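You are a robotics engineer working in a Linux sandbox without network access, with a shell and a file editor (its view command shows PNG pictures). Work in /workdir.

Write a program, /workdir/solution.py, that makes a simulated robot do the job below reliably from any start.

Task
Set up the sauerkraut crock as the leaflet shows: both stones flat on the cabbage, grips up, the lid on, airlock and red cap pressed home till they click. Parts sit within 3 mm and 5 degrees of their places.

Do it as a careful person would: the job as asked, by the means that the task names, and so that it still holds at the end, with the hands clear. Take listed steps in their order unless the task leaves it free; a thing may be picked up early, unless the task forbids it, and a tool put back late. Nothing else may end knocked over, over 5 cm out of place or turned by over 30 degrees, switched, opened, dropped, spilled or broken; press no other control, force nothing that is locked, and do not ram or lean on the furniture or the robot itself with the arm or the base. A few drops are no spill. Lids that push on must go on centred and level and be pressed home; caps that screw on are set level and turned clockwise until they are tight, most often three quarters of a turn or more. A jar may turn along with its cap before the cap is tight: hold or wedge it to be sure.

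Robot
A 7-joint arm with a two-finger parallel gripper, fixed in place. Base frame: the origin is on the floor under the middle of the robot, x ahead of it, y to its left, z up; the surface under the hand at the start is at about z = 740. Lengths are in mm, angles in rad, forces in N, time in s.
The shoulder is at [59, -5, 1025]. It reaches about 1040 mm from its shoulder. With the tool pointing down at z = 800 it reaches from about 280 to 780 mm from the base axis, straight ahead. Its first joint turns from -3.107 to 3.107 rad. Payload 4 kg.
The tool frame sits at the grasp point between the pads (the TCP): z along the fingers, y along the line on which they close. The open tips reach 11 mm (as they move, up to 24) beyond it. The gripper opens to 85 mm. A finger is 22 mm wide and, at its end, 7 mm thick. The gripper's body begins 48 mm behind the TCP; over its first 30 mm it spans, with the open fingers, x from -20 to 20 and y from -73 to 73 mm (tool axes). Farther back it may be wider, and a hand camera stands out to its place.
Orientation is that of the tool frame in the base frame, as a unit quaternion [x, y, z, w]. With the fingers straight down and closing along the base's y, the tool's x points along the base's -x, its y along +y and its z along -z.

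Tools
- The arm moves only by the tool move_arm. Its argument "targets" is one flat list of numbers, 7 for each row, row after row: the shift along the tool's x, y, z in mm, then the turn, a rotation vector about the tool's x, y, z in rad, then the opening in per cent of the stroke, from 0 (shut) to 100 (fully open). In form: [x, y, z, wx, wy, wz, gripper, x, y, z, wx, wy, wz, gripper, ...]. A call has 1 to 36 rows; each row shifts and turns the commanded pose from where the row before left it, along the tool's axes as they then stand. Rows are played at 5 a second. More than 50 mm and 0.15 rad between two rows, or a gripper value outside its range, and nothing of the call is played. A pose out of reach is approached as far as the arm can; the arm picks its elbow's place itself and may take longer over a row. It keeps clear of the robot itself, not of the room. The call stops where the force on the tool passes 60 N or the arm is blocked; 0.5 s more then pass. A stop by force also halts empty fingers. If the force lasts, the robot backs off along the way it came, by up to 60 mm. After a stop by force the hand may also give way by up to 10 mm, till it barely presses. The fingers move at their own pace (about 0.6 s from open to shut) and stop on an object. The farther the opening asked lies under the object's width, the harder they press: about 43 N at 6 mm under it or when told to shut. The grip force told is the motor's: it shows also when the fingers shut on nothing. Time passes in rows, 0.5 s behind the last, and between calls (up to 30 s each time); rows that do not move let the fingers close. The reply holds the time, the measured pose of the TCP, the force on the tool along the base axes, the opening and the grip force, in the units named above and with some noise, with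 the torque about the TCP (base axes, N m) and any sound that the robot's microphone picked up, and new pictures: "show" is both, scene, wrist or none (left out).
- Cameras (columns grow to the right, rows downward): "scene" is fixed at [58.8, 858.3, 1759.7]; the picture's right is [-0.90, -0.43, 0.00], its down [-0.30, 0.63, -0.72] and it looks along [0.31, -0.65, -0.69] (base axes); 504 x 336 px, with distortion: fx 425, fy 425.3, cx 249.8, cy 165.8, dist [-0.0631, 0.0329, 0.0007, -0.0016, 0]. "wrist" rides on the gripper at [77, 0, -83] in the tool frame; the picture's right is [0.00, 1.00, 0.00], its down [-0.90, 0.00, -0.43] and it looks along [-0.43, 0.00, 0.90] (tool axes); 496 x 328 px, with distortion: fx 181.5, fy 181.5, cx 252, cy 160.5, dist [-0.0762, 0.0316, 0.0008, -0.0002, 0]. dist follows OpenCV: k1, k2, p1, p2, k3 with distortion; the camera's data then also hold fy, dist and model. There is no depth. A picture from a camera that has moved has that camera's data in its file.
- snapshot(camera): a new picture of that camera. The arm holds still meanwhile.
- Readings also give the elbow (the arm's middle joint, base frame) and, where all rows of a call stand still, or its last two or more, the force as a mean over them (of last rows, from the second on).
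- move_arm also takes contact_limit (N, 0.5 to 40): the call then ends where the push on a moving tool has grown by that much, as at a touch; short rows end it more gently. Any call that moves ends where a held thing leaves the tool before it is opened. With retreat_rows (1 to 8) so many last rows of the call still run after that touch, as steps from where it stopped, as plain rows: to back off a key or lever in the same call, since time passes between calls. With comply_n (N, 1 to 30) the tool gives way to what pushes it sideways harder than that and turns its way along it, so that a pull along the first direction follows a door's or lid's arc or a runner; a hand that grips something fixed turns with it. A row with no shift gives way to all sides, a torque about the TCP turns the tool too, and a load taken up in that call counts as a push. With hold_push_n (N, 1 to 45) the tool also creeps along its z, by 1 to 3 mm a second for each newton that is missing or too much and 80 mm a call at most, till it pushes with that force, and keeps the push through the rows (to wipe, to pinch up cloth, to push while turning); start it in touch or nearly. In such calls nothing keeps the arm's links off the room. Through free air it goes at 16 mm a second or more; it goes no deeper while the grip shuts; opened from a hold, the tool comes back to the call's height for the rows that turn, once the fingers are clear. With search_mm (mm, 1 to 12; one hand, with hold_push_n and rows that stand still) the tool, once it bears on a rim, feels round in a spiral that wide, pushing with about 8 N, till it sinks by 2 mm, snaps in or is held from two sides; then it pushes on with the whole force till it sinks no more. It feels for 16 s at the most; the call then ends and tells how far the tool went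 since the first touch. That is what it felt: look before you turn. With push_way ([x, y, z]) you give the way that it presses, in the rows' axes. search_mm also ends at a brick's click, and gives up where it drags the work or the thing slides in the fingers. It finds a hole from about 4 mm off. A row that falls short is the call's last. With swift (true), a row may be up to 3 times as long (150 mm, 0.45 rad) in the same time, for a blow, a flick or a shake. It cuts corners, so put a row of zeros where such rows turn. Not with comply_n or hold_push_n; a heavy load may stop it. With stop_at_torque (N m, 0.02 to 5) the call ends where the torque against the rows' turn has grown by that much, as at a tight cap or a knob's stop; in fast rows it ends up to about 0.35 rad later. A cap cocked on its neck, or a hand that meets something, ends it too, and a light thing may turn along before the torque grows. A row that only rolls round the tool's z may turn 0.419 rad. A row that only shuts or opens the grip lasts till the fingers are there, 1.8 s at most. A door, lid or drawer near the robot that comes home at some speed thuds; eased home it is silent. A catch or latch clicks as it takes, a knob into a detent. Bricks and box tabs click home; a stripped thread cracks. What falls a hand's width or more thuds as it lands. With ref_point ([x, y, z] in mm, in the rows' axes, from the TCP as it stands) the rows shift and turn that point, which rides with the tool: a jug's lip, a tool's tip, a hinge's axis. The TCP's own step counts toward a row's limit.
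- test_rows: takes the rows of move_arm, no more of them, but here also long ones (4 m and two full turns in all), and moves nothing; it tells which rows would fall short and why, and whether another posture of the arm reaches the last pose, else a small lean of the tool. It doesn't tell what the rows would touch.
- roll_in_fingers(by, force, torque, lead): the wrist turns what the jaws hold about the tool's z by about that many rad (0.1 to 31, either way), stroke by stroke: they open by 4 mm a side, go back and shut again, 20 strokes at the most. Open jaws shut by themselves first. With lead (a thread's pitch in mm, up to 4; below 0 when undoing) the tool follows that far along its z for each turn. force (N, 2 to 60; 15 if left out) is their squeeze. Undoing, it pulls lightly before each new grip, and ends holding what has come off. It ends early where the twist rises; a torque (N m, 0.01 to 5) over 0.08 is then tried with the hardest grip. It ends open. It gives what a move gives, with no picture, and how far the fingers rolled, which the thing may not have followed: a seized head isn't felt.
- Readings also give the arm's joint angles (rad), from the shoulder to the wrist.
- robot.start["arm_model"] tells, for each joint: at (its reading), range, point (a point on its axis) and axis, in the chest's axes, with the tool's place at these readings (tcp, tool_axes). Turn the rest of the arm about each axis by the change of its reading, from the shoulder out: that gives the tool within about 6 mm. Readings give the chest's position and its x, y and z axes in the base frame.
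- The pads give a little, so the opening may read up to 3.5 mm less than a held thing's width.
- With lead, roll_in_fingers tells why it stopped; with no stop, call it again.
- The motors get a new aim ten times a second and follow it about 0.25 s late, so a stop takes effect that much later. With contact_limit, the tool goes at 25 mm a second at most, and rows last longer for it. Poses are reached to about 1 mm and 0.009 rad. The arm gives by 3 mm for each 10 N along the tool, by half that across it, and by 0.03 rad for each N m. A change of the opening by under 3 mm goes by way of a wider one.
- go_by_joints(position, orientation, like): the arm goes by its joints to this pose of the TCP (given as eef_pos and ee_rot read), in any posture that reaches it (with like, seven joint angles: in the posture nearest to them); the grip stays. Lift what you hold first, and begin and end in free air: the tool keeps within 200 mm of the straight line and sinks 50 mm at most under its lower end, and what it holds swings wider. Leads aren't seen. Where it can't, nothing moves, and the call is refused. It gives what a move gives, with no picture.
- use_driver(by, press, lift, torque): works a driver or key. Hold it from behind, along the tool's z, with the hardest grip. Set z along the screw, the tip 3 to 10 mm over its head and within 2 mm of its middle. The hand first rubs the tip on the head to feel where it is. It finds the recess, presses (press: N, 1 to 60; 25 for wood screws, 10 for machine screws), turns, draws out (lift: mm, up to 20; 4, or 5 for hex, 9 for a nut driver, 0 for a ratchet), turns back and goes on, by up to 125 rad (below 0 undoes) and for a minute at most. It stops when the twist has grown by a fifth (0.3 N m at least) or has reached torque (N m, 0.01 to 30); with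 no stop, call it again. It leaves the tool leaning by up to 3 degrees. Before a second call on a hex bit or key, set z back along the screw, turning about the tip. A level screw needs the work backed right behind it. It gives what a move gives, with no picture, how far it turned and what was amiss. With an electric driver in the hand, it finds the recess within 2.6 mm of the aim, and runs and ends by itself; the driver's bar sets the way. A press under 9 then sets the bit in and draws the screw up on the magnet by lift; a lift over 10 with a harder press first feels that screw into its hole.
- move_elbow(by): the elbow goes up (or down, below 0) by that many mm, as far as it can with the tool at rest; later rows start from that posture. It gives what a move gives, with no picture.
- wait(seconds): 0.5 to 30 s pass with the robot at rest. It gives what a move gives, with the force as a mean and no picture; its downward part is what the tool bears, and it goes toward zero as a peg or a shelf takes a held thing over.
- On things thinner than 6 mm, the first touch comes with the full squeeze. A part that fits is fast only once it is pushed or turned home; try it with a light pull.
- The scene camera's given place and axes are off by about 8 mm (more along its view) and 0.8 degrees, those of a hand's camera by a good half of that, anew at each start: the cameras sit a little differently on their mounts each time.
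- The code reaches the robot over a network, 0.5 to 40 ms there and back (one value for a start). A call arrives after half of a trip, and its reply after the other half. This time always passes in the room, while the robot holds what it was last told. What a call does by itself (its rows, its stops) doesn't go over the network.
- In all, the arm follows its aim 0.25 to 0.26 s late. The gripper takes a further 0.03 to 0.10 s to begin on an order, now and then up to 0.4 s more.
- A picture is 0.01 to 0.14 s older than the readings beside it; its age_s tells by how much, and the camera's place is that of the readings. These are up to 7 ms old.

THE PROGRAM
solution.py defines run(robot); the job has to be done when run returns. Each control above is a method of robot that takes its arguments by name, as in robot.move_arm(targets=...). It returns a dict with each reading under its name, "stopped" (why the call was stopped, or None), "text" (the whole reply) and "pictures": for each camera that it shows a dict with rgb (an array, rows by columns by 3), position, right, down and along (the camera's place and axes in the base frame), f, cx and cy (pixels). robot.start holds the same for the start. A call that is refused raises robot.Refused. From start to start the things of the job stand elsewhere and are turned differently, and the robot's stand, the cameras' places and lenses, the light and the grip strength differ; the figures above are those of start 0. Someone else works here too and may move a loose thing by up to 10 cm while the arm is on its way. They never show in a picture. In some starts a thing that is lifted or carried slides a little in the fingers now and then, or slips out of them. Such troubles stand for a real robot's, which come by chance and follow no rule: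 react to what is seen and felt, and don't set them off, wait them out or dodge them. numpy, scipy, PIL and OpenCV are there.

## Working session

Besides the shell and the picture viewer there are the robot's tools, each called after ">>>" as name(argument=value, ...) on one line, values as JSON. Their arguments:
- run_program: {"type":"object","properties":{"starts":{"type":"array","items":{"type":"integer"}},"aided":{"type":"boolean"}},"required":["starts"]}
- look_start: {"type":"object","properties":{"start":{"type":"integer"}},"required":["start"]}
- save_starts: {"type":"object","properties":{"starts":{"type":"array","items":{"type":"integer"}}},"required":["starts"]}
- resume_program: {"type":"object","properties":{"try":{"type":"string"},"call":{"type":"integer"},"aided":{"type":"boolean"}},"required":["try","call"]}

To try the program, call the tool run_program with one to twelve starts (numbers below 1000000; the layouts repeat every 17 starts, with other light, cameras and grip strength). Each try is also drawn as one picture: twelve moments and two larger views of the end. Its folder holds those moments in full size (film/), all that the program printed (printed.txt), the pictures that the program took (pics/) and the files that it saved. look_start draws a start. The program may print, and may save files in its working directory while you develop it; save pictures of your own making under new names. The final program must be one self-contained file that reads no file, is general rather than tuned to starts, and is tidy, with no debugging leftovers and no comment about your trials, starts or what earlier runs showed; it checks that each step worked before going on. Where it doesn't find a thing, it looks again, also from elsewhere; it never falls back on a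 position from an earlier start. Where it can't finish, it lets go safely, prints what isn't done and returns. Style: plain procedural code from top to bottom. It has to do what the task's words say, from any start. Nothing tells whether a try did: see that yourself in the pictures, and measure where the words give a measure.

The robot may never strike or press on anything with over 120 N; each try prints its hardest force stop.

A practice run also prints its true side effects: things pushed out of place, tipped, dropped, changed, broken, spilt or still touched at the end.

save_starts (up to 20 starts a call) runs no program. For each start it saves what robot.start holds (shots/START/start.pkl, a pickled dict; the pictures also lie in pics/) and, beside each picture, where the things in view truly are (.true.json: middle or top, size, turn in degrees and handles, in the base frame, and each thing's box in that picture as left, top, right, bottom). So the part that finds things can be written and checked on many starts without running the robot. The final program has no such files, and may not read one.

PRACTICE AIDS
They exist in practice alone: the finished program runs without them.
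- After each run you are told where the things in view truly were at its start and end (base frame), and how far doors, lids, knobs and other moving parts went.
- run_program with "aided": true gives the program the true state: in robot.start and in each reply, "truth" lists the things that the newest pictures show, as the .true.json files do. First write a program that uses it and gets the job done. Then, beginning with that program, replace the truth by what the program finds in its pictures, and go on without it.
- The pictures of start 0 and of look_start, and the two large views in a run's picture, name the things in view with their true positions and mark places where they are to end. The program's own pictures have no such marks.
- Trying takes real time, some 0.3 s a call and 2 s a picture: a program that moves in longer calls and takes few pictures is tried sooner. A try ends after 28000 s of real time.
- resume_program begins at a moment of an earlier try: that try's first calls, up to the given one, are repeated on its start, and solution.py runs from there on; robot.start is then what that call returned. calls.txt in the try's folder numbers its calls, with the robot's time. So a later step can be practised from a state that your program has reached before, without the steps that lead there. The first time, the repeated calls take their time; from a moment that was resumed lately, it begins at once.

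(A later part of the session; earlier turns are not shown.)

```bash
cd /workdir; cat src/c_see.py
```

```text
# ---------------------------------------------------------------- pictures

# Where the hand camera sits in the tool frame, by design; calibrate() corrects it.
MOUNT = shift(77, 0, -83.3) @ turn(y=np.radians(-25.5)) @ turn(z=np.pi / 2)


def project(view, points):
    """Pixels of points given in the base frame."""
    local = apply(inverse(view["tool"] @ W["mount"]), points)
    x, y = (local[:, :2] / np.maximum(local[:, 2:], 1)).T
    k1, k2, p1, p2, k3 = view["dist"]
    r2 = np.minimum(x * x + y * y, 4)
    gain = 1 + r2 * (k1 + r2 * (k2 + r2 * k3))
    bent = np.column_stack([x * gain + 2 * p1 * x * y + p2 * (r2 + 2 * x * x),
                            y * gain + p1 * (r2 + 2 * y * y) + 2 * p2 * x * y])
    return bent * view["lens"][[0, 1], [0, 1]] + view["lens"][:2, 2]


def rays(view, pixels):
    """The camera's place and the unit directions in which it sees these pixels."""
    camera = view["tool"] @ W["mount"]
    flat = cv2.undistortPoints(np.float64(pixels)[:, None], view["lens"], view["dist"])[:, 0]
    ways = np.column_stack([flat, np.ones(len(flat))]) @ camera[:3, :3].T
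    return camera[:3, 3], ways / np.linalg.norm(ways, axis=1, keepdims=True)


def covered(view, clouds, margin):
    """The pixels that these convex shapes cover, widened by a margin."""
    mask = np.zeros(view["rgb"].shape[:2], np.uint8)
    for cloud in clouds:
        cv2.fillConvexPoly(mask, cv2.convexHull(np.int32(project(view, cloud).clip(-2000, 2000).round())), 1)
    return cv2.dilate(mask, np.ones((2 * margin + 1, 2 * margin + 1))) > 0


def hand_pixels(view):
    boxes = [corners(box) for box in finger_boxes(view["opening"]) + [(-38, 38, 0, 38, -85, -59)]]
    return covered(view, [apply(view["tool"], box * (1, side, 1)) for box in boxes for side in (1, -1)], 2)


def between(image, low, high, soft):
    return np.clip(np.minimum(image - low, high - image) / soft + 0.5, 0, 1)


def table_colour(rgb):
    light = rgb.mean(2)
    return np.maximum(np.median(rgb[light >= np.percentile(light, 65)], 0), 1)


def develop(view):
    """Balance a picture so that the table is white, and add its colour channels and colour classes."""
    rgb = view["rgb"] / (W["tint"] * table_colour(view["rgb"]).mean())
    light, red, warm = rgb.mean(2), rgb[..., 0] - rgb[..., 1], rgb[..., 0] - rgb[..., 2]
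    view.update(light=light, dark=-light, red=red, warm=warm, cool=-3 * warm, hidden=hand_pixels(view))
    red, warm = red / (light + 0.02), warm / (light + 0.02)
    view.update(tan=red.clip(-0.05, 0.25), pink=red.clip(0, 0.7))
    view["is red"] = between(red, 0.8, 9, 0.3)
    view["is brown"] = between(red, 0.2, 0.9, 0.15) * between(light, -1, 0.45, 0.15)
    view["is tan"] = between(red, 0.07, 0.5, 0.06) * between(light, 0.25, 9, 0.12)
    view["is wood"] = view["is tan"] * between(warm, 0.38, 9, 0.4)
    view["is clear"] = between(red, -0.3, -0.02, 0.05) * between(light, 0.45, 9, 0.1)
    view["is white"] = between(warm, -0.2, 0.2, 0.05) * between(light, 0.5, 9, 0.1)
    return view


def look():
    """A picture from the hand, with the pose and the opening at which it was taken."""
    reply = note(W["robot"].move_arm(targets=[0.0] * 6 + [100 * W["asked"] / STROKE], show="wrist"))
    return make_view(reply["pictures"]["wrist"])


def make_view(picture):
    lens = [[picture["f"], 0, picture["cx"]], [0, picture.get("fy", picture["f"]), picture["cy"]], [0, 0, 1]]
    return develop(dict(tool=W["tool"], opening=W["opening"], rgb=np.float32(picture["rgb"]), lens=np.array(lens),
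                        dist=np.array(picture.get("dist", np.zeros(5)), float)))


def sample(image, pixels, order=1):
    return map_coordinates(image, np.moveaxis(pixels, -1, 0)[::-1], order=order, mode="nearest")


def in_sight(view, pixels, hidden):
    height, width = hidden.shape
    inside = ((pixels > 3) & (pixels < (width - 4, height - 4))).all(-1)
    return inside & ~sample(hidden, pixels, 0)


# ---------------------------------------------------------------- fitting outlines

def silhouette(view, cloud):
    """Points about 2 pixels apart on a convex shape's outline, with their pixels and outward normals."""
    local = apply(inverse(view["tool"] @ W["mount"]), cloud)
    flat = local[:, :2] / np.maximum(local[:, 2:], 1) * view["lens"][0, 0]
    hull = cv2.convexHull(np.float32(flat), returnPoints=False)[:, 0]
    hull = np.append(hull, hull[0])
    run = np.append(0, np.cumsum(np.linalg.norm(np.diff(flat[hull], axis=0), axis=1)))
    stations = np.linspace(0, run[-1], int(np.clip(run[-1] / 2, 16, 240)), endpoint=False) + 0.01
    side = np.clip(np.searchsorted(run, stations) - 1, 0, len(hull) - 2)
    way = cloud[hull[side + 1]] - cloud[hull[side]]
    points = cloud[hull[side]] + way * ((stations - run[side]) / np.diff(run)[side])[:, None]
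    pixels = project(view, points)
    along = project(view, points + 0.01 * way) - pixels
    return points, pixels, along[:, ::-1] * (1, -1) / np.linalg.norm(along, axis=1, keepdims=True)


def edge_steps(view, channel, pixels, normals, reach):
    """How much the channel falls outward, in half pixels from -reach to reach across an outline.

    "any" takes a step of either sign, and "line" the height of a thin red line.
    """
    stations = np.arange(-reach - 1, reach + 1.01, 0.5)
    across = pixels[:, None] + stations[:, None] * normals[:, None]
    along = (normals[:, ::-1] * (1, -1))[:, None]

    def steps(image):
        profile = sum(sample(image, across + side * along) for side in (-1, 0, 1)) / 6
        return profile[:, :-4] + profile[:, 1:-3] - profile[:, 3:-1] - profile[:, 4:]

    if channel == "line":
        return sum(sample(view["red"], across[:, 2:-2] + side * along) for side in (-1, 0, 1))
    if channel == "any":
        return np.sqrt(steps(view["light"]) ** 2 + steps(view["warm"]) ** 2)
    return steps(view[channel])


def edge_offsets(view, channel, pixels, normals, reach):
    """Where along each normal the nearest strong edge lies, and whether there is one."""
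    steps = edge_steps(view, channel, pixels, normals, reach)
    stations = np.linspace(-reach, reach, steps.shape[1])
    peaks = (steps[:, 1:-1] > steps[:, :-2]) & (steps[:, 1:-1] >= steps[:, 2:])
    best = (peaks * steps[:, 1:-1] * np.exp(-0.5 * (stations[1:-1] / reach) ** 2)).argmax(1)
    rows = np.arange(len(best))
    before, peak, after = (steps[rows, best + k] for k in range(3))
    offsets = stations[best + 1] + 0.25 * (before - after) / np.minimum(before - 2 * peak + after, -1e-6)
    return offsets, peaks[rows, best] & (peak > 0.02)


def edge_points(view, outline, pose, reach):
    """The points of an outline that have an edge near, their pixels, normals and offsets, and the count in sight.

    An outline is a convex cloud, the channel in which it is bright, and clouds that hide parts of it.
    """
    cloud, channel, screens = outline
    points, pixels, normals = silhouette(view, apply(pose, cloud))
    seen = in_sight(view, pixels, view["hidden"] | covered(view, [apply(pose, screen) for screen in screens], 1))
    if channel == "line":
        eye = (view["tool"] @ W["mount"])[:3, 3]
        seen &= ((points - apply(pose, cloud.mean(0))) * (eye - points)).sum(1) > 0
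    offsets, found = edge_offsets(view, channel, pixels, normals, reach)
    return points[seen & found], pixels[seen & found], normals[seen & found], offsets[seen & found], seen.sum()


def fit(outlines, pose, views, pivot, leeway, reaches=(7, 4, 3, 2, 2)):
    """Move a pose until its outlines lie on the pictures' edges.

    `leeway` tells how far the pose may shift and turn along the axes of `pivot`.
    Returns the pose and the share of the visible outline that found its edge.
    """
    leeway = np.array(leeway, float)
    free = np.flatnonzero(leeway)
    nudges = [pivot @ shift(*step[:3]) @ turn(*step[3:]) @ inverse(pivot) for step in 1e-3 * np.eye(6)[free]]
    change, moved, share = np.zeros(6), pose, 0.0
    for reach in reaches:
        slopes, offsets, visible = [], [], 0
        for view, outline in itertools.product(views, outlines):
            points, pixels, normals, offset, count = edge_points(view, outline, moved, reach)
            slopes.append(np.transpose([((project(view, apply(nudge, points)) - pixels) * normals).sum(1) * 1e3
                                        for nudge in nudges]))
            offsets.append(offset)
            visible += count
        slopes, offsets = np.vstack(slopes), np.concatenate(offsets)
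        if len(offsets) < 10:
            return pose, 0.0
        step = np.zeros(len(free))
        for scale in np.linspace(0.6, 0.2, 8) * reach:
            weighted = slopes.T / (1 + ((offsets - slopes @ step) / scale) ** 2)
            step = np.linalg.solve(weighted @ slopes + np.diag(leeway[free] ** -2),
                                   weighted @ offsets - change[free] * leeway[free] ** -2)
        change[free] += step
        moved = pivot @ shift(*change[:3]) @ turn(*change[3:]) @ inverse(pivot) @ pose
        share = (np.abs(offsets - slopes @ step) < 1).sum() / visible
    return moved, share


def pad_outlines(opening):
    y, tip = opening / 2 - 0.3, tip_reach(opening) - 1
    pad = np.vstack([corners((-9.4, 9.4, y, y + 8, tip - 1, tip)), corners((-10.4, 10.4, y, y + 8, tip - 36, tip - 35))])
    screens = [corners((-13, 13, y + 6, y + 15, tip - 44, tip - 8)), corners((-16, 16, y - 4, y + 20, tip - 49, tip - 33))]
    return [(pad * (1, side, 1), "dark", [screen * (1, side, 1) for screen in screens]) for side in (1, -1)]


def calibrate(views):
    """Measure the camera's tint, and its place on the hand from where it shows the pads."""
    light = np.sort([view["light"] for view in views], 0)[-2:].mean(0)
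    clean = dict(views[0], tool=np.eye(4), dark=-light, hidden=np.zeros(light.shape, bool))
    outlines = pad_outlines(np.mean([view["opening"] for view in views]))
    points, _, normals = map(np.vstack, zip(*(silhouette(clean, cloud) for cloud, _, _ in outlines)))
    tips = points[:, 2] > points[:, 2].max() - 9

    def contrast(offset):
        pixels = project(clean, points[tips] + offset)
        step = sample(light, pixels + 2 * normals[tips]) - sample(light, pixels - 2 * normals[tips])
        return np.minimum(step, 0.4).mean()

    rough = shift(*max(itertools.product(np.arange(-15, 15.1, 2), repeat=3), key=contrast))
    pose, share = fit(outlines, rough, [clean], W["mount"], (9, 9, 9, 0.002, 0.002, 0.01), (4, 3, 2, 2, 2))
    if share > 0.5:
        W["mount"] = inverse(pose) @ W["mount"]
    W["pads"] = (clean, outlines)
    tint = np.median([table_colour(view["rgb"]) / table_colour(view["rgb"]).mean() for view in views], 0)
    W["tint"] = tint / tint.mean()
    for view in views:
        develop(view)


def refine_mount(sightings):
    """Adjust the camera's place on the hand, along with the things' places, till all pictures agree.

    A sighting is a list of pictures, a thing's outlines and its pose.
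    """
    pads, outlines = W["pads"]
    edges = []
    for index, (views, outlines, pose) in enumerate([([pads], outlines, np.eye(4))] + sightings):
        for view, outline in itertools.product(views, outlines):
            points, pixels, normals, offsets, _ = edge_points(view, outline, pose, 3)
            edges.append((index, view, points, pixels + offsets[:, None] * normals, normals))

    def misfit(change):
        W["mount"] = MOUNT @ shift(*change[:3]) @ turn(*change[3:6] / 600)
        shifts = np.vstack([np.zeros(3), np.column_stack([change[6:].reshape(-1, 2), np.zeros(len(sightings))])])
        return np.concatenate([((project(view, points + shifts[index]) - pixels) * normals).sum(1)
                               for index, view, points, pixels, normals in edges] + [change[:6] / 10])

    start = inverse(MOUNT) @ W["mount"]
    start = np.concatenate([start[:3, 3], 600 * rotvec(start), np.zeros(2 * len(sightings))])
    misfit(least_squares(misfit, start, loss="cauchy", f_scale=0.5, max_nfev=15).x)


# ---------------------------------------------------------------- the leaflet

def find_leaflet(views):
    """Points on the leaflet's sloping face, from marks that two pictures share."""
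    sift, marks, points = cv2.SIFT_create(contrastThreshold=0.02), [], [np.zeros((0, 3))]
    for view in views:
        keys, codes = sift.detectAndCompute(np.uint8(np.clip(210 * view["light"], 0, 255)), np.uint8(~view["hidden"]))
        if len(keys) > 2:
            marks.append((*rays(view, [key.pt for key in keys]), codes))
    for (eye_a, ways_a, codes_a), (eye_b, ways_b, codes_b) in itertools.combinations(marks, 2):
        pairs = [(m.queryIdx, m.trainIdx) for m, n in cv2.BFMatcher().knnMatch(codes_a, codes_b, 2)
                 if m.distance < 0.8 * n.distance]
        for i, j in pairs:
            a, b = ways_a[i], ways_b[j]
            (s, t), *_ = np.linalg.lstsq(np.column_stack([a, -b]), eye_b - eye_a, rcond=None)
            if a @ b < 0.985 and min(s, t) > 0 and np.linalg.norm(eye_a + s * a - eye_b - t * b) < 5:
                points.append([eye_a + s * a])
    points = np.vstack(points)
    points = points[(points[:, 2] > TABLE + 40) & (points[:, 2] < TABLE + LEAFLET[2])]
    width, depth, height = LEAFLET
    best = (0, None, None)
    for heading in W["bearing"] + np.radians(np.arange(-60, 60.1, 1)):
        local = apply(turn(z=-heading), points)
        foot = local[:, 0] - (local[:, 2] - TABLE) * depth / height
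        near = np.abs(foot[:, None] - foot) < 6
        if len(near) and near.sum(1).max() > best[0]:
            on_face = near[near.sum(1).argmax()]
            best = (on_face.sum(), heading, np.median(foot[on_face]), *np.percentile(local[on_face, 1], (4, 96)))
    if best[0] < 12:
        return np.zeros((0, 3))
    _, heading, foot, right, left = best
    right, left = min(right - 20, left + 20 - width), max(left + 20, right - 20 + width)
    face = [(foot + depth * up, y, TABLE + height * up) for up in np.linspace(0, 1, 28)
            for y in np.arange(right, left + 6, 12)]
    return apply(turn(z=heading), face)
```

```bash
cd /workdir; cat src/c2_find.py src/d_plan.py
```

```text
# ---------------------------------------------------------------- recognising things

# The colour class of each shape, the height at which it shows best, and its number of headings.
LOOKS = {"crock": ("is brown", 122, 1), "lid": ("is brown", 11, 1), "cap": ("is red", 7, 1),
         "holder": ("is wood", 20, 36), "stone": ("is tan", 10, 36), "airlock": ("is clear", 15.5, 48)}
BAND = rings((74.7, 95.5), (74.1, 123), (72.4, 126.5))
HALF, TAN_HALF = (np.vstack([half_disc(58.5 + rim, 1.5 - rim, z) for z in (0.5, 16.9)]) for rim in (-0.2, 0.4))
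RIM, KNOB, GROMMET = rings((73.2, 10.2), (73.2, 12.1)), rings((19.5, 20), (19.5, 36)), ring(10.5, 35.2)
BODY, STEM = rings((15.5, 22), (15.5, 84)), rings((4, 0), (4, 22))
CAP = rings((17.6, 0), (18.65, 3), (18.65, 12.6))
BAR_TOP, BAR_FOOT = corners((-20, 20, 19.3, 32.5, 35, 35.5)), corners((-19, 19, 20.6, 31.2, 17, 28))
BAND_UNDER_LID, BODY_ON_LID = BAND - (0, 0, SEAT["lid"][1]), BODY + (0, 0, SEAT["airlock"][1])
OUTLINES = {"crock": [(BAND, "dark", [])],
            "stone": [(TAN_HALF, "tan", [corners(BAR)])],
            "lid": [(RIM, "dark", [KNOB])],
            "cap": [(CAP, "pink", [])],
            "holder": [(corners(BOUNDS["holder"]), "tan", [])],
            "airlock": [(BODY, "cool", [STEM]), (STEM, "cool", [BODY]), (ring(15.6, 52), "line", [])]}
# The outlines by which the parts are measured on the crock.
SEATED = {"stone": [(BAR_TOP, "light", [BAR_FOOT])],
          "lid": [(RIM, "dark", [BAND_UNDER_LID, BODY_ON_LID]), (GROMMET, "dark", [])],
          "airlock": [(BODY, "light", [])],
          "cap": [(CAP, "red", [])]}
# Where they show their colour there.
PATCH = {"lid": ring(45, 16), "airlock": rings((11, 45), (11, 65), (11, 84)), "cap": ring(11, 12.6)}
HELD = dict(OUTLINES, stone=[(HALF, "any", [corners(BAR)])], cap=[(CAP * (1.015, 1.015, 1), "red", [])])


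def distance_outside(shape, x, y):
    """How far points lie outside a shape seen from above, with the thing's middle at the origin."""
    if shape == "stone":
        return np.maximum(np.hypot(x, y + 30) - 58, -28.5 - y)
    if shape == "holder":
        return np.maximum(abs(x), abs(y)) - 35
    if shape == "airlock":
        return np.minimum(np.maximum(abs(x + 11) - 31, abs(y) - 15.5), np.maximum(abs(x - 30) - 12, abs(y) - 5))
    if shape == "crock":
        return abs(np.hypot(x, y) - 68) - 7
    return np.hypot(x, y) - BOUNDS[shape][1]


def from_above(views, channel, grid):
    """A colour class at a grid of points, as the mean over the pictures that show them."""
    total, count = 0.006, 0.02
    for view in views:
        pixels = project(view, grid.reshape(-1, 3))
        seen = in_sight(view, pixels, view["hidden"])
        total, count = total + seen * sample(view[channel], pixels), count + seen
    return np.float32(total / count).reshape(grid.shape[:2])


def level_grid(centre, reach, cell, z):
    steps = np.arange(-int(reach / cell), int(reach / cell) + 1) * cell
    return np.dstack(np.broadcast_arrays(centre[0] + steps, centre[1] + steps[:, None], z))


def scan(shape, views, centre, reach, floor=TABLE):
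    """A score up to 1, and the pose near `centre` at which a shape and its colour fit best."""
    channel, height, count = LOOKS[shape]
    cell, size = 2.0 if reach < 300 else 3.0, 90 if count == 1 else 70
    grid = level_grid(centre, reach + size, cell, floor + height)
    plan = from_above(views, channel, grid)
    away = np.linalg.norm(grid[..., :2] - centre[:2], axis=2)
    allowed = (away <= reach) & (grid[..., :2] @ W["table"][:, :2].T + W["table"][:, 2] < 0).all(2)
    best = (-1.0, None)
    for angle in headings(count):
        x, y, _ = np.moveaxis(apply(turn(z=-angle), level_grid((0, 0), size, cell, 0)), 2, 0)
        outside = distance_outside(shape, x, y)
        inner, outer = outside < 0, (outside > 1.5) & (outside < 11)
        scores = cv2.filter2D(plan, -1, inner / inner.sum() - outer / outer.sum()) - 0.05 * away / max(reach, 100)
        scores[~allowed] = -1
        if scores.max() > best[0]:
            x, y, _ = grid.reshape(-1, 3)[scores.argmax()]
            best = (scores.max(), resting(shape, x, y, angle, floor))
    return best


def screened(view, clouds):
    """The picture with the pixels of these convex shapes taken as hidden."""
    camera = view["tool"] @ W["mount"]
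    ahead = [cloud[apply(inverse(camera), cloud)[:, 2] > 20] for cloud in clouds]
    return dict(view, hidden=view["hidden"] | covered(view, [cloud for cloud in ahead if len(cloud) > 2], 2))


def find_table(views):
    """The edges of the table top, as rows a, b, c with a x + b y + c below 0 inside."""
    grid = level_grid(from_polar(W["bearing"], 500, 0), 700, 10, TABLE)
    white = cv2.erode(np.uint8(from_above(views, "is white", grid) > 0.6), np.ones((3, 3)))
    _, labels, stats, _ = cv2.connectedComponentsWithStats(white)
    return ConvexHull(grid[labels == 1 + stats[1:, cv2.CC_STAT_AREA].argmax(), :2]).equations


def stacked():
    """The crock and the parts that rest in or on it."""
    return {"crock"} | {name for name, pose in W["things"].items() if pose[2, 3] > TABLE + 45 and name != W["held"]}


def without_others(name, views):
    """The pictures without the held part and, for a thing on the table, without all other things."""
    clouds = [apply(pose, SKIN[KIND[other]]) for other, pose in W["things"].items() if other not in (name, W["held"])]
    clouds = [] if name in stacked() else clouds + [W["leaflet"]]
    if W["held"]:
        return [screened(view, clouds + [apply(view["tool"] @ W["in hand"], SKIN[KIND[W["held"]]])]) for view in views]
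    return [screened(view, clouds) for view in views]


def values_at(views, channel, points):
    """A channel's mean at these points, over the pictures that show most of them; else nan."""
    values = []
    for view in views:
        pixels = project(view, points)
        seen = in_sight(view, pixels, view["hidden"])
        if seen.mean() > 0.5:
            values.append(sample(view[channel], pixels[seen]).mean())
    return np.mean(values) if values else np.nan


def stem_evidence(pose, views):
    """How well an airlock lies this way round: its stem shows, and the water at that end is bluer."""
    stem = [values_at(views, "is clear", apply(pose, [(0, y, z) for z in range(2, 13)])) for y in (-8, -2, 2, 8)]
    halves = [values_at(views, "cool", apply(pose, [(0, y, z + dz) for y in range(-9, 10, 3) for dz in (-4, 0, 4)]))
              for z in (34, 72)]
    return np.nan_to_num(np.dot((-1, 1, 1, -1), stem), nan=0.1) + 5 * np.nan_to_num(halves[0] - halves[1])


def open_side_up(pose, views):
    """Whether the cap shows its dark inside."""
    inside, edge = (values_at(views, "red", apply(pose, ring(radius, 12.6))) for radius in (12.5, 16.8))
    W["dbg2"] = inside / edge
    return inside < 0.75 * edge


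def settle(name, starts, outlines, views, leeway=5.0, least_share=0.35):
    """The best fit of a level thing's place and heading from these starts; None where none fits."""
    fits = []
    for pose in starts:
        centre = middle(name, pose)
        turns = KIND[name] in ("stone", "holder") or abs(pose[2, 2]) < 0.5
        nearest = min(np.linalg.norm((view["tool"] @ W["mount"])[:3, 3] - centre) for view in views)
        reach = int(np.clip(200 * leeway / nearest, 3, 8))
        fits.append(fit(outlines, pose, views, shift(*centre), (leeway, leeway, 0, 0, 0, 0.1 * turns), (reach, reach, 3, 2, 2)))
    pose, share = max(fits, key=lambda option: option[1])
    W["dbg"] = (W["dbg"][0], share)
    return pose if share > least_share else None


def detect(name, views, centre, reach):
    """The pose of a thing on the table; None where it isn't seen."""
    kind, views = KIND[name], without_others(name, views)
    score, pose = scan(kind, views, centre, reach)
    W["dbg"] = (score, 0)
    if score < 0.2:
        return None
    starts = [pose, pose @ shift(z=106) @ turn(x=np.pi)] if kind == "airlock" else [pose]
    if name in W["things"] and np.linalg.norm(middle(name, pose) - centre) < 15:
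        starts.append(W["things"][name])
    pose = settle(name, starts, OUTLINES[kind], views)
    if pose is not None and kind == "airlock":
        known = W["things"][name][:3, 2] if reach <= 10 else np.zeros(3)
        pose = max(pose, pose @ shift(z=104) @ turn(x=np.pi),
                   key=lambda option: stem_evidence(option, views) + known @ option[:3, 2])
        pose = settle(name, [pose], OUTLINES[kind], views, 3)
    if pose is not None and kind == "cap":
        W["cap upside down"] = open_side_up(pose, views)
    return pose


def find_things(views, names):
    """Look for these things anywhere on the table."""
    for name in names:
        pose = detect(name, views, from_polar(W["bearing"], 520, 0), 520)
        if pose is not None:
            W["things"][name] = pose
        if name == "crock" and not len(W["leaflet"]):
            W["leaflet"] = find_leaflet(without_others("lid", views))


def follow_crock(views, reach):
    """Find the crock again, open or closed, and move along what it bears; tells whether it is there."""
    old = W["things"]["crock"]
    if "lid" in stacked():
        score, pose = scan("lid", views, old[:3, 3], reach, TABLE + SEAT["lid"][1])
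        outline = np.vstack([BAND, RIM + (0, 0, SEAT["lid"][1])])
    else:
        (score, pose), outline = scan("crock", views, old[:3, 3], reach), BAND
    W["dbg"] = (score, 0)
    starts = [shift(*pose[:2, 3], TABLE), old][:1 + (np.linalg.norm((pose - old)[:2, 3]) < 25)]
    pose = settle("crock", starts, [(outline, "dark", [])], views) if score > 0.15 else None
    if pose is None:
        return False
    for name in stacked():
        W["things"][name] = shift(*(pose - old)[:3, 3]) @ W["things"][name]
    return True


def stone_in_crock(name, views):
    """The pose of a stone on the cabbage, by its colour and its bright grip; None where there is none."""
    poses = [seat_pose(name, angle) @ shift(x, y) for angle in headings(72) for x in (-4, 0, 4) for y in range(-24, 5, 3)]
    for other in stacked() - {name, "crock"}:
        poses = [pose for pose in poses if np.linalg.norm(middle(name, pose) - middle(other, W["things"][other])) > 40]
    spots = ([(x, y, 36) for x in range(-16, 17, 8) for y in (22, 26, 30)],
             [(x, y, 36) for x in range(-16, 17, 8) for y in (14, 38)] + [(-26, 26, 36), (26, 26, 36)],
             half_disc(44, 8, 17)[::3])
    grip, beside, body = (from_above(views, channel, np.array([apply(pose, points) for pose in poses])).mean(1)
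                          for channel, points in zip(("light", "light", "is tan"), spots))
    scores = grip - beside + 0.3 * body
    W["dbg"] = (scores.max(), 0)
    starts = [poses[scores.argmax()], W["things"][name]]
    return settle(name, starts[:1 + (apart(*starts)[1] < 0.3)], SEATED["stone"], views, 3) if scores.max() > 0.3 else None


def part_on_crock(name, views):
    """The pose of the lid, the airlock or the cap in its place; None where it isn't there."""
    pose = W["things"][name]
    if values_at(views, LOOKS[name][0], apply(pose, PATCH[name])) < 0.2:
        return None
    return settle(name, [pose], SEATED[name], views, 2, 0.5)


def relocate(name, views, reach=130):
    """Measure a thing again, on the table or on the crock; tells whether it is there."""
    old, kind = W["things"][name], KIND[name]
    if name in stacked():
        views = without_others(name, views)
        if not follow_crock(views, reach):
            return False
        if name == "crock":
            return True
        pose = stone_in_crock(name, views) if kind == "stone" else part_on_crock(name, views)
    else:
        pose = detect(name, views, middle(name, old), reach)
    if pose is not None:
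        W["things"][name] = shift(*(pose - old)[:3, 3]) @ old if kind in ("lid", "cap") else pose
    return pose is not None


def check_hand(view):
    """Measure how the held part sits between the fingers, where it may have slid or swung."""
    name, tool = W["held"], view["tool"]
    old, outlines = tool @ W["in hand"], HELD[KIND[name]]
    starts = [raised(old, height) for height in (0, -6, 6, -12, 12)]
    starts += [tool @ step @ W["in hand"] for step in (shift(z=-7), shift(z=7), turn(y=-0.12), turn(y=0.12))]
    pivot, leeway = shift(*tool[:3, 3]) @ turn(z=heading_of(tool)), (0.25 if name in MATE else 1.5, 0.2, 4, 0, 0.03, 0)
    pose, share = max((fit(outlines, start, [view], pivot, leeway, (5, 4, 3, 2, 2)) for start in starts),
                      key=lambda option: option[1] - 0.004 * apart(old, option[0])[0])
    unmoved = fit(outlines, old, [view], tool, (0.1, 0.1, 0.1, 0, 0, 0), (2,))[1]
    W["dbg"] = (unmoved, share)
    if share > max(unmoved + 0.15, 0.5) and np.linalg.norm(apply(pose - old, SKIN[KIND[name]]), axis=1).max() > 2:
        W["in hand"] = shift(y=(inverse(tool) @ (old - pose))[1, 3]) @ inverse(tool) @ pose


# ---------------------------------------------------------------- choosing grips

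def pinch(point, floor, heading, lean, width):
    """The tool pose whose pads close on a point while their lowest corner stays at `floor`."""
    z = floor + tip_reach(width) * np.cos(lean) + 11 * abs(np.sin(lean))
    back = (z - point[2]) * np.tan(lean)
    return tool_pose((point[0] - back * np.cos(heading), point[1] - back * np.sin(heading), z), heading, lean)


def grips(name):
    """The ways to hold a part. `final` marks those with which it can go into its place."""
    found = []

    def add(pose, width, price, final=True):
        for room, extra in ((26, 0), (14, 0.4), (6, 1.5)):
            found.append(dict(pose=pose, width=width, opening=min(width + room, STROKE), price=price + extra, final=final))

    if KIND[name] == "stone":
        for side, lean in itertools.product(range(4), np.radians([0, 12, 24, 34])):
            width = 41 if side % 2 else 14
            add(pinch((0, 25.9, 29), 20.5, side * np.pi / 2, lean, width), width, 1.5 * (side % 2) + 5 * lean ** 2)
    elif name == "airlock":
        for along, lean in itertools.product((50, 60), np.radians([45, 38, 52])):
            price = (along - 50) / 10 + 4 * abs(lean - np.pi / 4)
            add(inverse(LYING) @ pinch((42 - along, 0, 15.5), 2.5, 0, lean, 31), 31, price)
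        for along, side, lean in itertools.product((52, 36, 70), (0, np.pi), np.radians([0, 15, 30])):
            price = abs(along - 52) / 20 + lean
            add(inverse(LYING) @ pinch((42 - along, 0, 15.5), 3, side, lean, 31), 31, price, final=False)
        for side, lean in itertools.product((-np.pi / 2, np.pi / 2), np.radians([0, 12, 24])):
            add(inverse(LYING) @ pinch((-11, 0, 27), 21.5, side, lean, 62), 62, 3 + 2 * lean, final=False)
    else:
        height, floor, width = (29, 21.5, 39) if name == "lid" else (7.5, 2.0, 37.5)
        for lean in np.radians([0, 6, 11, 20, 30]):
            add(pinch((0, 0, height), floor, 0, lean, width), width, 12 * (lean - 0.15) ** 2)
    return found


def likenesses(name, pose):
    """The poses that can't be told from this one: a round part looks the same at every heading."""
    if KIND[name] == "stone" or pose[2, 2] < 0.5:
        return [pose]
    return [pose @ turn(z=angle) for angle in headings(24)]


def seat_pose(name, heading):
    below, height = SEAT[name]
    return shift(*apply(W["things"][below], (0, 0, height))) @ turn(z=heading)


def seat_headings(name):
    """The headings that a part may have in its place. A stone has to face the one that is in already."""
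    if KIND[name] != "stone":
        return headings(24)
    if MATE[name] in stacked():
        x, y, _ = W["things"][MATE[name]][:3, 0]
        return [np.arctan2(-y, -x)]
    return [W["split"] + np.pi * (name == "second stone")]


def best_pick(name, pose, grip, points):
    """Price and pose (among its likenesses) for taking a part with this grip."""
    options = []
    for like in likenesses(name, pose):
        tool = like @ grip["pose"]
        twist = abs(wrap(heading_of(tool) - polar(tool[:3, 3])[0]))
        options.append((grip["price"] + 0.2 * twist + strain(tool, grip["opening"], points), like))
    return min(options, key=lambda option: option[0])


def seat_prices(name, grip_pose, width, angles):
    """The price of setting a part into its place at each of these headings."""
    points = obstacles(name, *(["airlock"] if name == "cap" else ["lid"] if name == "lid" else []))
    prices = []
    for angle in angles:
        tool = seat_pose(name, angle) @ grip_pose
        twist = abs(wrap(heading_of(tool) - polar(tool[:3, 3])[0]))
        prices.append(0.2 * twist + strain(tool, width + 10, points, HOVER + 10))
    return np.array(prices)


def final_grips(name, pose, angles):
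    """Grips that take the part from `pose` to its place, each with its price for every heading."""
    points = obstacles(name)
    options, known = [], {}
    for grip in grips(name):
        price, like = best_pick(name, pose, grip, points) if grip["final"] else (np.inf, None)
        if np.isfinite(price):
            key = grip["pose"].tobytes()
            if key not in known:
                known[key] = seat_prices(name, grip["pose"], grip["width"], angles)
            options.append((price + known[key], dict(grip, like=like)))
    return options


def choose_split():
    """The heading of the line between the stones that suits the grips on both of them best."""
    angles = headings(24)
    first, second = (np.min([np.full(24, 50.0)] + [prices for prices, _ in final_grips(name, W["things"][name], angles)], 0)
                     for name in ("first stone", "second stone"))
    W["split"] = angles[np.argmin(first + np.roll(second, 12))]


def direct_grip(name, pose):
    """The cheapest grip that takes the part from `pose` to its place, and its price."""
    options = [(prices.min(), grip) for prices, grip in final_grips(name, pose, seat_headings(name))]
    return min(options, key=lambda option: option[0], default=(np.inf, None))


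def free_spots(name):
    """Open places on the table among the things, the nearest first."""
    here = middle(name, W["things"][name])[:2]
    points = obstacles(name)[:, :2]
    size = np.ptp(SKIN[KIND[name]], axis=0).max() / 2
    spots = []
    for offset in itertools.product(range(-450, 451, 30), repeat=2):
        spot = here + offset
        inside = max((edges @ (*spot, 1)).max() + margin for edges, margin in ((W["work area"], -40), (W["table"], 100)))
        if 430 < polar(spot)[1] < 640 and inside < 0:
            room = np.linalg.norm(points - spot, axis=1).min() - size
            if room > 15:
                spots.append((np.hypot(*offset) + 6 * max(60 - room, 0), spot))
    return [spot for _, spot in sorted(spots, key=lambda option: option[0])]


def detour_grip(name):
    """A grip and a spot to lay the part down on first, where it can't go straight to its place."""
    points = obstacles(name)
    picks = [(*best_pick(name, W["things"][name], grip, points), grip) for grip in grips(name)]
    picks = sorted((pick for pick in picks if np.isfinite(pick[0])), key=lambda pick: pick[0])[:8]
    best = (np.inf, None)
    for spot in free_spots(name)[:24:4] if picks else []:
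        for angle in polar(spot)[0] + headings(8):
            pose = resting(KIND[name], *spot, angle)
            onward = direct_grip(name, pose)[0]
            for price, like, grip in picks if np.isfinite(onward) else []:
                price += onward + strain(pose @ grip["pose"], grip["width"] + 20, points)
                if price < best[0]:
                    best = (price, dict(grip, like=like, detour=pose))
        if best[0] < picks[0][0] + 3:
            break
    return best


def choose_grip(name):
    price, grip = direct_grip(name, W["things"][name])
    if price > 5.5:
        other_price, other = detour_grip(name)
        if other_price + 1 < price:
            return other
    return grip if np.isfinite(price) else None


def quarter_turns(spot, heading):
    """For each of the two quarter turns that bring a cap over: the grip, and the cap's middle before and after."""
    flat, on_edge = (shift(*spot, TABLE + height) @ turn(z=heading) for height in (6.5, 18.75))
    first, second = (tool_pose(corner, 0, np.radians(48)) @ shift(11 * side, 0, -tip_reach(37.5))
                     for corner, side in (((0, 0, -5), 1), ((5, 0, 0), -1)))
    return [(first, flat, on_edge), (second, on_edge, flat)]


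def turning_place():
    """A spot and a heading with room for the hand to lean to both sides over the cap."""
    points, best = obstacles("cap"), (np.inf, None)
    for spot in free_spots("cap")[:60:4]:
        for heading in polar(spot)[0] + headings(12):
            grip, flat, _ = quarter_turns(spot, heading)[0]
            tools = [flat @ turn(y=angle) @ grip for angle in np.linspace(0, np.pi / 2, 5)]
            if least_gap(tools, 50, points) > 10:
                price = sum(strain(tool, 50, points, 40) for tool in tools[::2])
                best = min(best, (price, (spot, heading)), key=lambda option: option[0])
        if best[0] < 0.5:
            break
    return best[1]
```

```bash
cd /workdir; cat src/e_task.py; cat src/shim_log.py src/shim_check.py; cat dev/data.py dev/stones.py dev/sub.py dev/calls.py
```

```text
# ---------------------------------------------------------------- looking round

def overlook(bearing, radius, lean=0.5, z=1060):
    """A list with a picture down on the table from this place; empty where the hand can't go there."""
    if not travel(within_reach(tool_pose(from_polar(bearing, radius, z), bearing, lean))):
        return []
    if not W["held"] and W["asked"] < STROKE:
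        fingers(STROKE)
    return [look()]


def look_round(bearing, z=1060):
    stations = ((0, 450, 0.5), (0.55, 450, 0.5), (0.35, 620, 0.75), (0, 620, 0.75), (-0.35, 620, 0.75), (-0.55, 450, 0.5))
    return [view for side, radius, lean in stations for view in overlook(bearing + side, radius, lean, z)]


def survey():
    """Look over the table where the scene camera points, and find everything."""
    scene = W["robot"].start["pictures"]["scene"]
    aim = scene["position"] + scene["along"] * (TABLE - scene["position"][2]) / scene["along"][2]
    W["bearing"] = polar(aim)[0]
    fingers(STROKE)
    rise(max(1090 - W["aim"][2, 3], 1))
    go_by_joints(tool_pose(from_polar(W["bearing"], 480, 1090), W["bearing"], 0.3))
    views = []
    for side in (0, 0.45, -0.45):
        views += look_round(W["bearing"] + side)
        calibrate(views)
        W["table"] = find_table(views)
        find_things(views, [name for name in KIND if name not in W["things"]])
        if len(W["things"]) == len(KIND):
            break
    for _ in range(2):
        refine_mount([(without_others(name, views), OUTLINES[KIND[name]], pose)
                      for name, pose in W["things"].items() if name not in ("airlock", "holder")])
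        for name, pose in W["things"].items():
            better = settle(name, [pose], OUTLINES[KIND[name]], without_others(name, views))
            W["things"][name] = pose if better is None else better


def search(name):
    """Look for a thing from above where it should be, then from its sides, then everywhere."""
    crock, (x, y, _) = W["things"]["crock"], middle(name, W["things"][name])
    bearing, radius = polar(crock[:3, 3] if name in stacked() else (x, y))
    top = max(apply(W["things"][other], SKIN[KIND[other]])[:, 2].max() for other in stacked())
    views = []
    for side, back, z in ((0, 28, top + 80), (0.25, 140, 1060), (-0.25, 140, 1060)):
        new = overlook(bearing + side, np.clip(radius - back, 330, 720), z=z)
        if new and relocate(name, new, 160):
            return True
        views += new
    if name in SEAT and name not in W["seated"]:
        if views and np.hypot(x - crock[0, 3], y - crock[1, 3]) < 130:
            W["things"][name] = seat_pose(name, 0)
            if relocate(name, views):
                return True
        W["things"][name] = resting(KIND[name], x, y, 0)
    return relocate(name, look_round(W["bearing"]), 700)


# ---------------------------------------------------------------- picking up and laying down

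def approach(name):
    """Put the open fingers round a part, following it if it gets moved. Returns the grip or None."""
    for _ in range(7):
        grip = choose_grip(name)
        if grip is None:
            return None
        W["things"][name] = grip["like"]
        fingers(grip["opening"])
        if not travel(raised(grip["like"] @ grip["pose"], HOVER)):
            return None
        if not relocate(name, [look()]):
            if not search(name):
                return None
            continue
        distance, angle = apart(W["things"][name] @ grip["pose"], grip["like"] @ grip["pose"])
        if distance > 12 or angle > 0.15:
            continue
        tool = W["things"][name] @ grip["pose"]
        play([raised(tool, HOVER - 15)])
        if lower(tool, 5, 4, 0) < 3 and relocate(name, [look()], 10):
            distance, angle = apart(W["things"][name] @ grip["pose"], W["tool"])
            if distance < 3.5 and angle < 0.1:
                return grip
        rise(HOVER)
        if not relocate(name, [look()]) and not search(name):
            return None
    return None


def grasp(name, width):
    """Shut the fingers; tells whether they hold something of this width."""
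    fingers(0)
    W["width"] = width
    W["held"] = name if abs(W["opening"] - width) < 4 else None
    return bool(W["held"])


def pick(name):
    """Take a part and lift it. Returns the grip, or None where the hand is still empty."""
    grip = approach(name)
    if grip is None:
        return None
    slack = inverse(W["tool"]) @ W["things"][name] @ grip["pose"]
    W["in hand"] = shift(slack[0, 3], 0, slack[2, 3]) @ turn(y=rotvec(slack)[1]) @ inverse(grip["pose"])
    W["seated"].discard(name)
    if not grasp(name, grip["width"]):
        fingers(grip["opening"])
    rise(HOVER)
    return grip if W["held"] else None


def let_go(room):
    """Open the fingers so much wider than the held part, and lift them clear."""
    name, W["held"] = W["held"], None
    if name:
        W["things"][name] = W["tool"] @ W["in hand"]
        fingers(W["width"] + room)
    rise(HOVER)


def lower(goal, force, step, beyond=14):
    """Feel down to a pose and beyond; a stop on the way is tried twice. Returns the height over the pose."""
    for _ in range(2):
        feel(raised(goal, -beyond), force, step)
        if W["tool"][2, 3] - goal[2, 3] < 3:
            break
    return W["tool"][2, 3] - goal[2, 3]


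def hover(goal):
    """Carry the held part to a tool pose and take a picture. Returns it, or None where that fails."""
    view = look() if W["held"] and travel(goal) else None
    if view is None or not W["held"]:
        return None
    check_hand(view)
    return view


def set_down(pose):
    """Bring the held part down on the table at this pose; tells whether it stands there."""
    if not hover(raised(pose @ inverse(W["in hand"]), 45)):
        return False
    tool = pose @ inverse(W["in hand"])
    play([raised(tool, 25)])
    if lower(tool, 3, 2) < 12:
        return bool(W["held"])
    rise(HOVER)
    return False


def put_aside():
    """Lay the held part on a free spot, or else on what is under it."""
    name, points = W["held"], obstacles(W["held"])
    poses = [resting(KIND[name], *spot, angle) for spot in free_spots(name)[:24:6] for angle in headings(12)]
    poses.sort(key=lambda pose: strain(pose @ inverse(W["in hand"]), W["width"] + 20, points))
    if not any(set_down(pose) for pose in poses[:4]) and W["held"]:
        lower(raised(W["aim"], TABLE + 20 - W["aim"][2, 3]), 3, 4)
    let_go(20)


def turn_cap_over():
    """Set the held cap down and bring its open side down, taking it anew for each quarter turn."""
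    place = turning_place()
    if place is None or not set_down(resting("cap", *place[0], place[1])):
        return
    tips = shift(z=tip_reach(37.5))
    for grip, before, after in quarter_turns(*place):
        W["held"], W["things"]["cap"] = None, resting("cap", *place[0], 0)
        fingers(49)
        swing = [raised(blend(W["aim"] @ tips, before @ grip @ tips, share), 5) @ inverse(tips)
                 for share in np.linspace(0, 1, 24)]
        play(swing)
        lower(before @ grip, 5, 2, 0)
        if not grasp("cap", 37.5):
            fingers(49)
            break
        W["in hand"] = inverse(after @ turn(y=np.pi / 2) @ grip) @ W["things"]["cap"]
        lifted = raised(before, TABLE + 32 - before[2, 3])
        play([lifted @ turn(y=angle) @ grip for angle in np.linspace(0, np.pi / 2, 16)], 8)
        if not W["held"]:
            break
        lower(after @ turn(y=np.pi / 2) @ grip, 2.5, 1.5, 4)
    let_go(12)


# ---------------------------------------------------------------- putting in place

def seat_tool(name, heading):
    return seat_pose(name, heading) @ inverse(W["in hand"])


def line_up(name):
    """Hover with the held part, measuring it and its seat. Returns the tool pose that seats it."""
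    below = SEAT[name][0]
    back, height = {"stone": (35, 80), "lid": (65, 60), "airlock": (0, 45), "cap": (35, 35)}[KIND[name]]
    for _ in range(5):
        angles, crock = seat_headings(name), W["things"]["crock"]
        heading = angles[np.argmin(seat_prices(name, inverse(W["in hand"]), W["width"], angles))]
        goal = seat_tool(name, heading)
        way = heading_of(goal)
        view = hover(within_reach(shift(-back * np.cos(way), -back * np.sin(way), height) @ goal))
        if not view or not (relocate(below, [view]) or search(below)):
            return None
        if MATE.get(name) in stacked() and apart(crock, W["things"]["crock"])[0] > 5:
            if not search(MATE[name]):
                return None
            continue
        distance, angle = apart(goal, seat_tool(name, heading))
        if distance < 8 and angle < 0.08:
            return seat_tool(name, heading)
    return None


def press(force):
    """Push the held part down, then take the load off again."""
    feel(raised(W["aim"], -force - 5), force, 1)
    play([raised(W["aim"], W["tool"][2, 3] - W["aim"][2, 3])])


def insert(name):
    """Lower the held part till it is felt to sit in its place, and press it home."""
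    entry, force, step, slack = {"stone": (62, 4, 3, 9), "lid": (26, 5, 2, 4),
                                 "airlock": (32, 3, 1.2, 12), "cap": (20, 2.5, 0.8, 6)}[KIND[name]]
    for ahead, aside in ((0, 0), (0, 0), (2, 0), (-2, 0), (0, 2), (0, -2), (4, 0), (-4, 0)):
        goal = line_up(name)
        if goal is None:
            return
        goal = shift(*apply(turn(z=heading_of(goal)), (ahead, aside, 0))) @ goal
        berth = goal @ W["in hand"] @ shift(y=2 * (MATE.get(name) in stacked())) @ inverse(W["in hand"])
        if not W["held"] or not travel(raised(berth, entry)):
            return
        height = lower(berth, force, step)
        print(name[:3], "stop %.1f" % height, end="; ")
        if W["held"] and -12.5 < height < slack:
            if MATE.get(name) in stacked():
                play([raised(berth, height + 3), raised(goal, height + 3)])
                lower(goal, force, 2)
            for push in {"stone": (), "lid": (10,)}.get(KIND[name], (12, 20, 30)):
                press(push)
                if name in W["seated"] or not W["held"]:
                    break
            if W["held"] and name not in ("airlock", "cap"):
                W["seated"].add(name)
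        if name in W["seated"] or not W["held"]:
            return
        rise(entry)


def in_place(name):
    """Whether a part was felt to seat and was last seen where it belongs."""
    if name not in W["seated"] or name not in stacked():
        return False
    distance, angle = apart(W["things"][name], seat_pose(name, seat_headings(name)[0]))
    return name not in MATE or distance < 2.5 and (angle < 0.07 or MATE[name] not in stacked())


def move(name):
    """Take a part and bring it one step on: into its place, or else to where it can be taken better."""
    grip = pick(name)
    if grip is None:
        return
    if name == "cap" and W["cap upside down"]:
        turn_cap_over()
    elif "detour" in grip:
        if set_down(grip["detour"]):
            let_go(20)
    else:
        insert(name)
        if name in W["seated"] or not W["held"]:
            let_go(11 if name in MATE else 26)
    if W["held"]:
        put_aside()


def set_in_place(name):
    """Get one part into its place, starting over wherever a step fails."""
    for attempt in range(14):
        if (attempt or name in W["seated"]) and not search(name):
            return False
        if in_place(name):
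            return True
        move(name)
    return False


def run(robot):
    W.update({"robot": robot, "things": {}, "leaflet": np.zeros((0, 3)), "held": None, "seated": set(),
              "asked": STROKE, "tint": np.ones(3), "mount": MOUNT})
    note(robot.start)
    W["aim"] = W["tool"]
    survey()
    if {"crock", *MATE} <= set(W["things"]):
        places = [middle(name, pose)[:2] for name, pose in W["things"].items()]
        W["work area"] = ConvexHull(places, qhull_options="QJ").equations
        choose_split()
        # One stone can nudge the other, so both are looked at again before the lid hides them.
        for name in (*MATE, *SEAT):
            if name not in W["things"] or not set_in_place(name):
                break
    overlook(W["bearing"], 480)
    undone = [name for name in SEAT if not in_place(name)]
    print("Not in place: " + ", ".join(undone) if undone else "The crock is set up.")


# ================= development shim
import pickle, time, traceback, types
np.set_printoptions(precision=1, suppress=True, linewidth=200)
LOG = []
_run = run
def run(robot):
    import inspect
    def wrapcall(fn):
        def call(**kw):
            r = getattr(robot, fn)(**kw)
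            stack = [f.function for f in inspect.stack(0)[1:8]]
            e = {k: v for k, v in r.items() if k not in ('chest axes', 'chest position')}
            e.update(fn=fn, stack=stack, state=dict(things=dict(W.get('things', {})), tint=W.get('tint'), split=W.get('split'), moved=W.get('split unsure'), held=W.get('held'), inhand=W.get('in hand'), done=set(W.get('seated', ())), asked=W.get('asked'), mount=W.get('mount')), kw={k: v for k, v in kw.items() if k != 'targets'})
            LOG.append(e)
            heard = [l for l in r['text'].splitlines() if 'heard' in l or 'short' in l]
            if (heard and 'snap' not in heard[0]) or (r['stopped'] and 'as was asked' not in r['stopped']):
                print('  !', len(LOG), r['time_s'], stack[:4], heard, str(r['stopped'])[:150], np.array(r['eef_pos']), r['opening'])
            return r
        return call
    proxy = types.SimpleNamespace(start=robot.start, Refused=robot.Refused, **{f: wrapcall(f) for f in ('move_arm', 'snapshot', 'go_by_joints', 'wait')})
    t0 = time.process_time()
    try:
        _run(proxy)
    except Exception:
        print(traceback.format_exc()[-900:])
    finally:
        print('END done', sorted(W['seated']), 't', LOG[-1]['time_s'], 'calls', len(LOG), 'pics', sum(bool(e.get('pictures')) for e in LOG), 'cpu %.0f' % (time.process_time() - t0))
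        pickle.dump(dict(start=robot.start, log=LOG, leaflet=W['leaflet'], table=W.get('table')), open('log.pkl', 'wb'))

# compares what the program sees with the truth (aided runs); the program does not use the truth
TRUE = {"crock": "stoneware crock", "stone": "weighting stone", "lid": "crock lid", "airlock": "airlock", "cap": "red airlock cap", "holder": "airlock holder"}
def off_truth(name, pose):
    c = middle(name, pose)
    P = [t for e in LOG[-1:] for t in e.get('truth') or [] if t['name'] == TRUE[KIND[name]]]
    if not P: return None, None
    t = min(P, key=lambda t: np.linalg.norm(t['centre'] - c))
    return c - t['centre'], t
_relocate = relocate
def relocate(name, views, reach=130):
    old = W['things'][name]; ok = _relocate(name, views, reach)
    d, t = off_truth(name, W['things'][name]); moved = np.linalg.norm(middle(name, old) - middle(name, W['things'][name]))
    if not ok or moved > 8 or (d is not None and np.linalg.norm(d) > 2.5):
        print('  see', len(LOG), name, ok, 'moved %.0f' % moved, 'err', d, 'dbg %.2f %.2f' % W['dbg'])
    return ok
_check = check_hand
def check_hand(view):
    r = _check(view); name = W['held']
    d, t = off_truth(name, W['tool'] @ W['in hand'])
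    if d is not None and np.linalg.norm(d) > 1.8: print('  hand', len(LOG), name, W['tool'][:3, :3].T @ d, 'tilt', t['tilt'])
    return r
_choose = choose_grip
def choose_grip(name):
    g = _choose(name)
    if not g: print(name, 'NO GRIP')
    return g
import sys,glob,pickle,numpy as np,cv2,json
sys.path.insert(0,'/workdir/dev')
from mont import mont
from fake import loadsol
np.set_printoptions(precision=1,suppress=True,linewidth=200)
def log(run): return pickle.load(open(f'/workdir/runs/{run}/log.pkl','rb'))
def pics(run): return [e for e in log(run)['log'] if e.get('pictures') and 'wrist' in e['pictures']]
SURVEYS=[f'015_start{s}' for s in (0,1,4,5,6,7,8,9,10,11,12,13)]+[f'016_start{s}' for s in (14,15,16)]+['013_start2','013_start3']
def bgr(e): return np.ascontiguousarray(e['pictures']['wrist']['rgb'][...,::-1])
import os,subprocess
subprocess.run('sh /workdir/src/build.sh shim_log.py shim_truth.py; cp /workdir/solution.py /tmp/aided.py; cp /workdir/src/final.py /tmp/final.py',shell=True) if not os.environ.get('NOBUILD') else 0
S=loadsol('/tmp/final.py'); W=S.W; A=loadsol('/tmp/aided.py')
def nominal():
    m=S.shift(77,0,-83.3)@S.turn(y=np.radians(-25.5))@S.turn(z=np.pi/2); return m
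def view(e):
    W['clicks']=0; S.note(e); v=S.make_view(e['pictures']['wrist']); v['e']=e; return v
def begin(run,n=None):
    P=pics(run); W.clear(); W.update(mount=nominal(),tint=np.ones(3),things={},held=None,done=set(),seated=set(),leaflet=np.zeros((0,3)))
    sc=log(run)['start']['pictures']['scene']; W['bearing']=S.polar(sc['position']+sc['along']*(740-sc['position'][2])/sc['along'][2])[0]
    V=[view(e) for e in P if 'survey' in e['stack']]
    ok=S.calibrate(V)
    return V,P
def mounterr():
    d=S.inverse(nominal())@W['mount']; return np.r_[d[:3,3],np.degrees(S.rotvec(d))]
def show(v,clouds,centre=None,half=70,sc=3,gamma=.8,pts=None):
    c=S.project(v,np.array([centre],float))[0].astype(int)
    M=np.array([[sc,0,(half-c[0])*sc],[0,sc,(half-c[1])*sc]],float)
    im=cv2.warpAffine(np.clip((v['rgb']/255)**gamma*255,0,255).astype(np.uint8)[...,::-1].copy(),M,(int(2*half*sc),int(2*half*sc)),flags=cv2.INTER_CUBIC)
    for P in clouds:
        px=S.silhouette(v,P)[1][::2]
        for u,ok in zip(px*sc+M[:,2],S.in_sight(v,px,v['hidden'])): cv2.circle(im,(int(u[0]*16),int(u[1]*16)),12,(0,255,0) if ok else (255,0,255),-1,cv2.LINE_AA,4)
    return im
NEW=[f'017_start{s}' for s in range(17,26)]
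def restore(L,i):
    """state as it was when call i (1-based) was made; returns the view"""
    e=L['log'][i-1]; st=e['state']; W.clear()
    W.update({'mount':st['mount'],'tint':st['tint'],'things':dict(st['things']),'held':st['held'],'in hand':st['inhand'],'done':set(st['done']),'seated':set(st['done']),'width':0,'leaflet':L['leaflet'],'table':L['table'],'split':st['split'],'split unsure':bool(st['moved']),'asked':st['asked']})
    return view(e) if e.get('pictures') else None
def truepose(e,n,near):
    P=[A.true_pose(n,t,near) for t in e['truth'] if t['name']==A.TRUE[S.KIND[n]]]
    return min(P,key=lambda p:np.linalg.norm(S.middle(n,p)-S.middle(n,near))) if P else None
# true offsets of the stones from the crock's axis in the last picture before the lid goes on
import os; os.environ['NOBUILD']='1'
from data import *
for r in sorted(glob.glob('/workdir/runs/%s_*/log.pkl'%sys.argv[1])):
    run=r.split('/')[-2]; out=None
    for e in log(run)['log']:
        T=e.get('truth') or []; c=[t for t in T if t['name']==A.TRUE['crock']]; s=[t for t in T if t['name']==A.TRUE['stone'] and t['centre'][2]>800]
        if c and len(s)==2 and e['state']['held'] not in S.MATE: out=[(np.round((A.true_pose('first stone',t)[:3,3]-c[0]['centre'])-(0,0,14),1).tolist(),t['yaw'],t['tilt']) for t in s]
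    print(run,out)
def sub(path, *pairs):
    path='/workdir/src/'+path; s=open(path).read()
    for a,b in pairs:
        assert s.count(a)==1,(path,a,s.count(a))
        s=s.replace(a,b)
    open(path,'w').write(s)
import os; os.environ['NOBUILD']='1'
from data import *
L=log(sys.argv[1])['log']
for i,e in enumerate(L,1):
    if int(sys.argv[2])<=i<=int(sys.argv[3]): print(i,e['time_s'],'/'.join(e['stack'][:4]),np.array(e['eef_pos']),'op',e['opening'],'F',np.array(e['wrist_force']),'PIC'*bool(e.get('pictures')),str(e['stopped'] or '')[:30])
```

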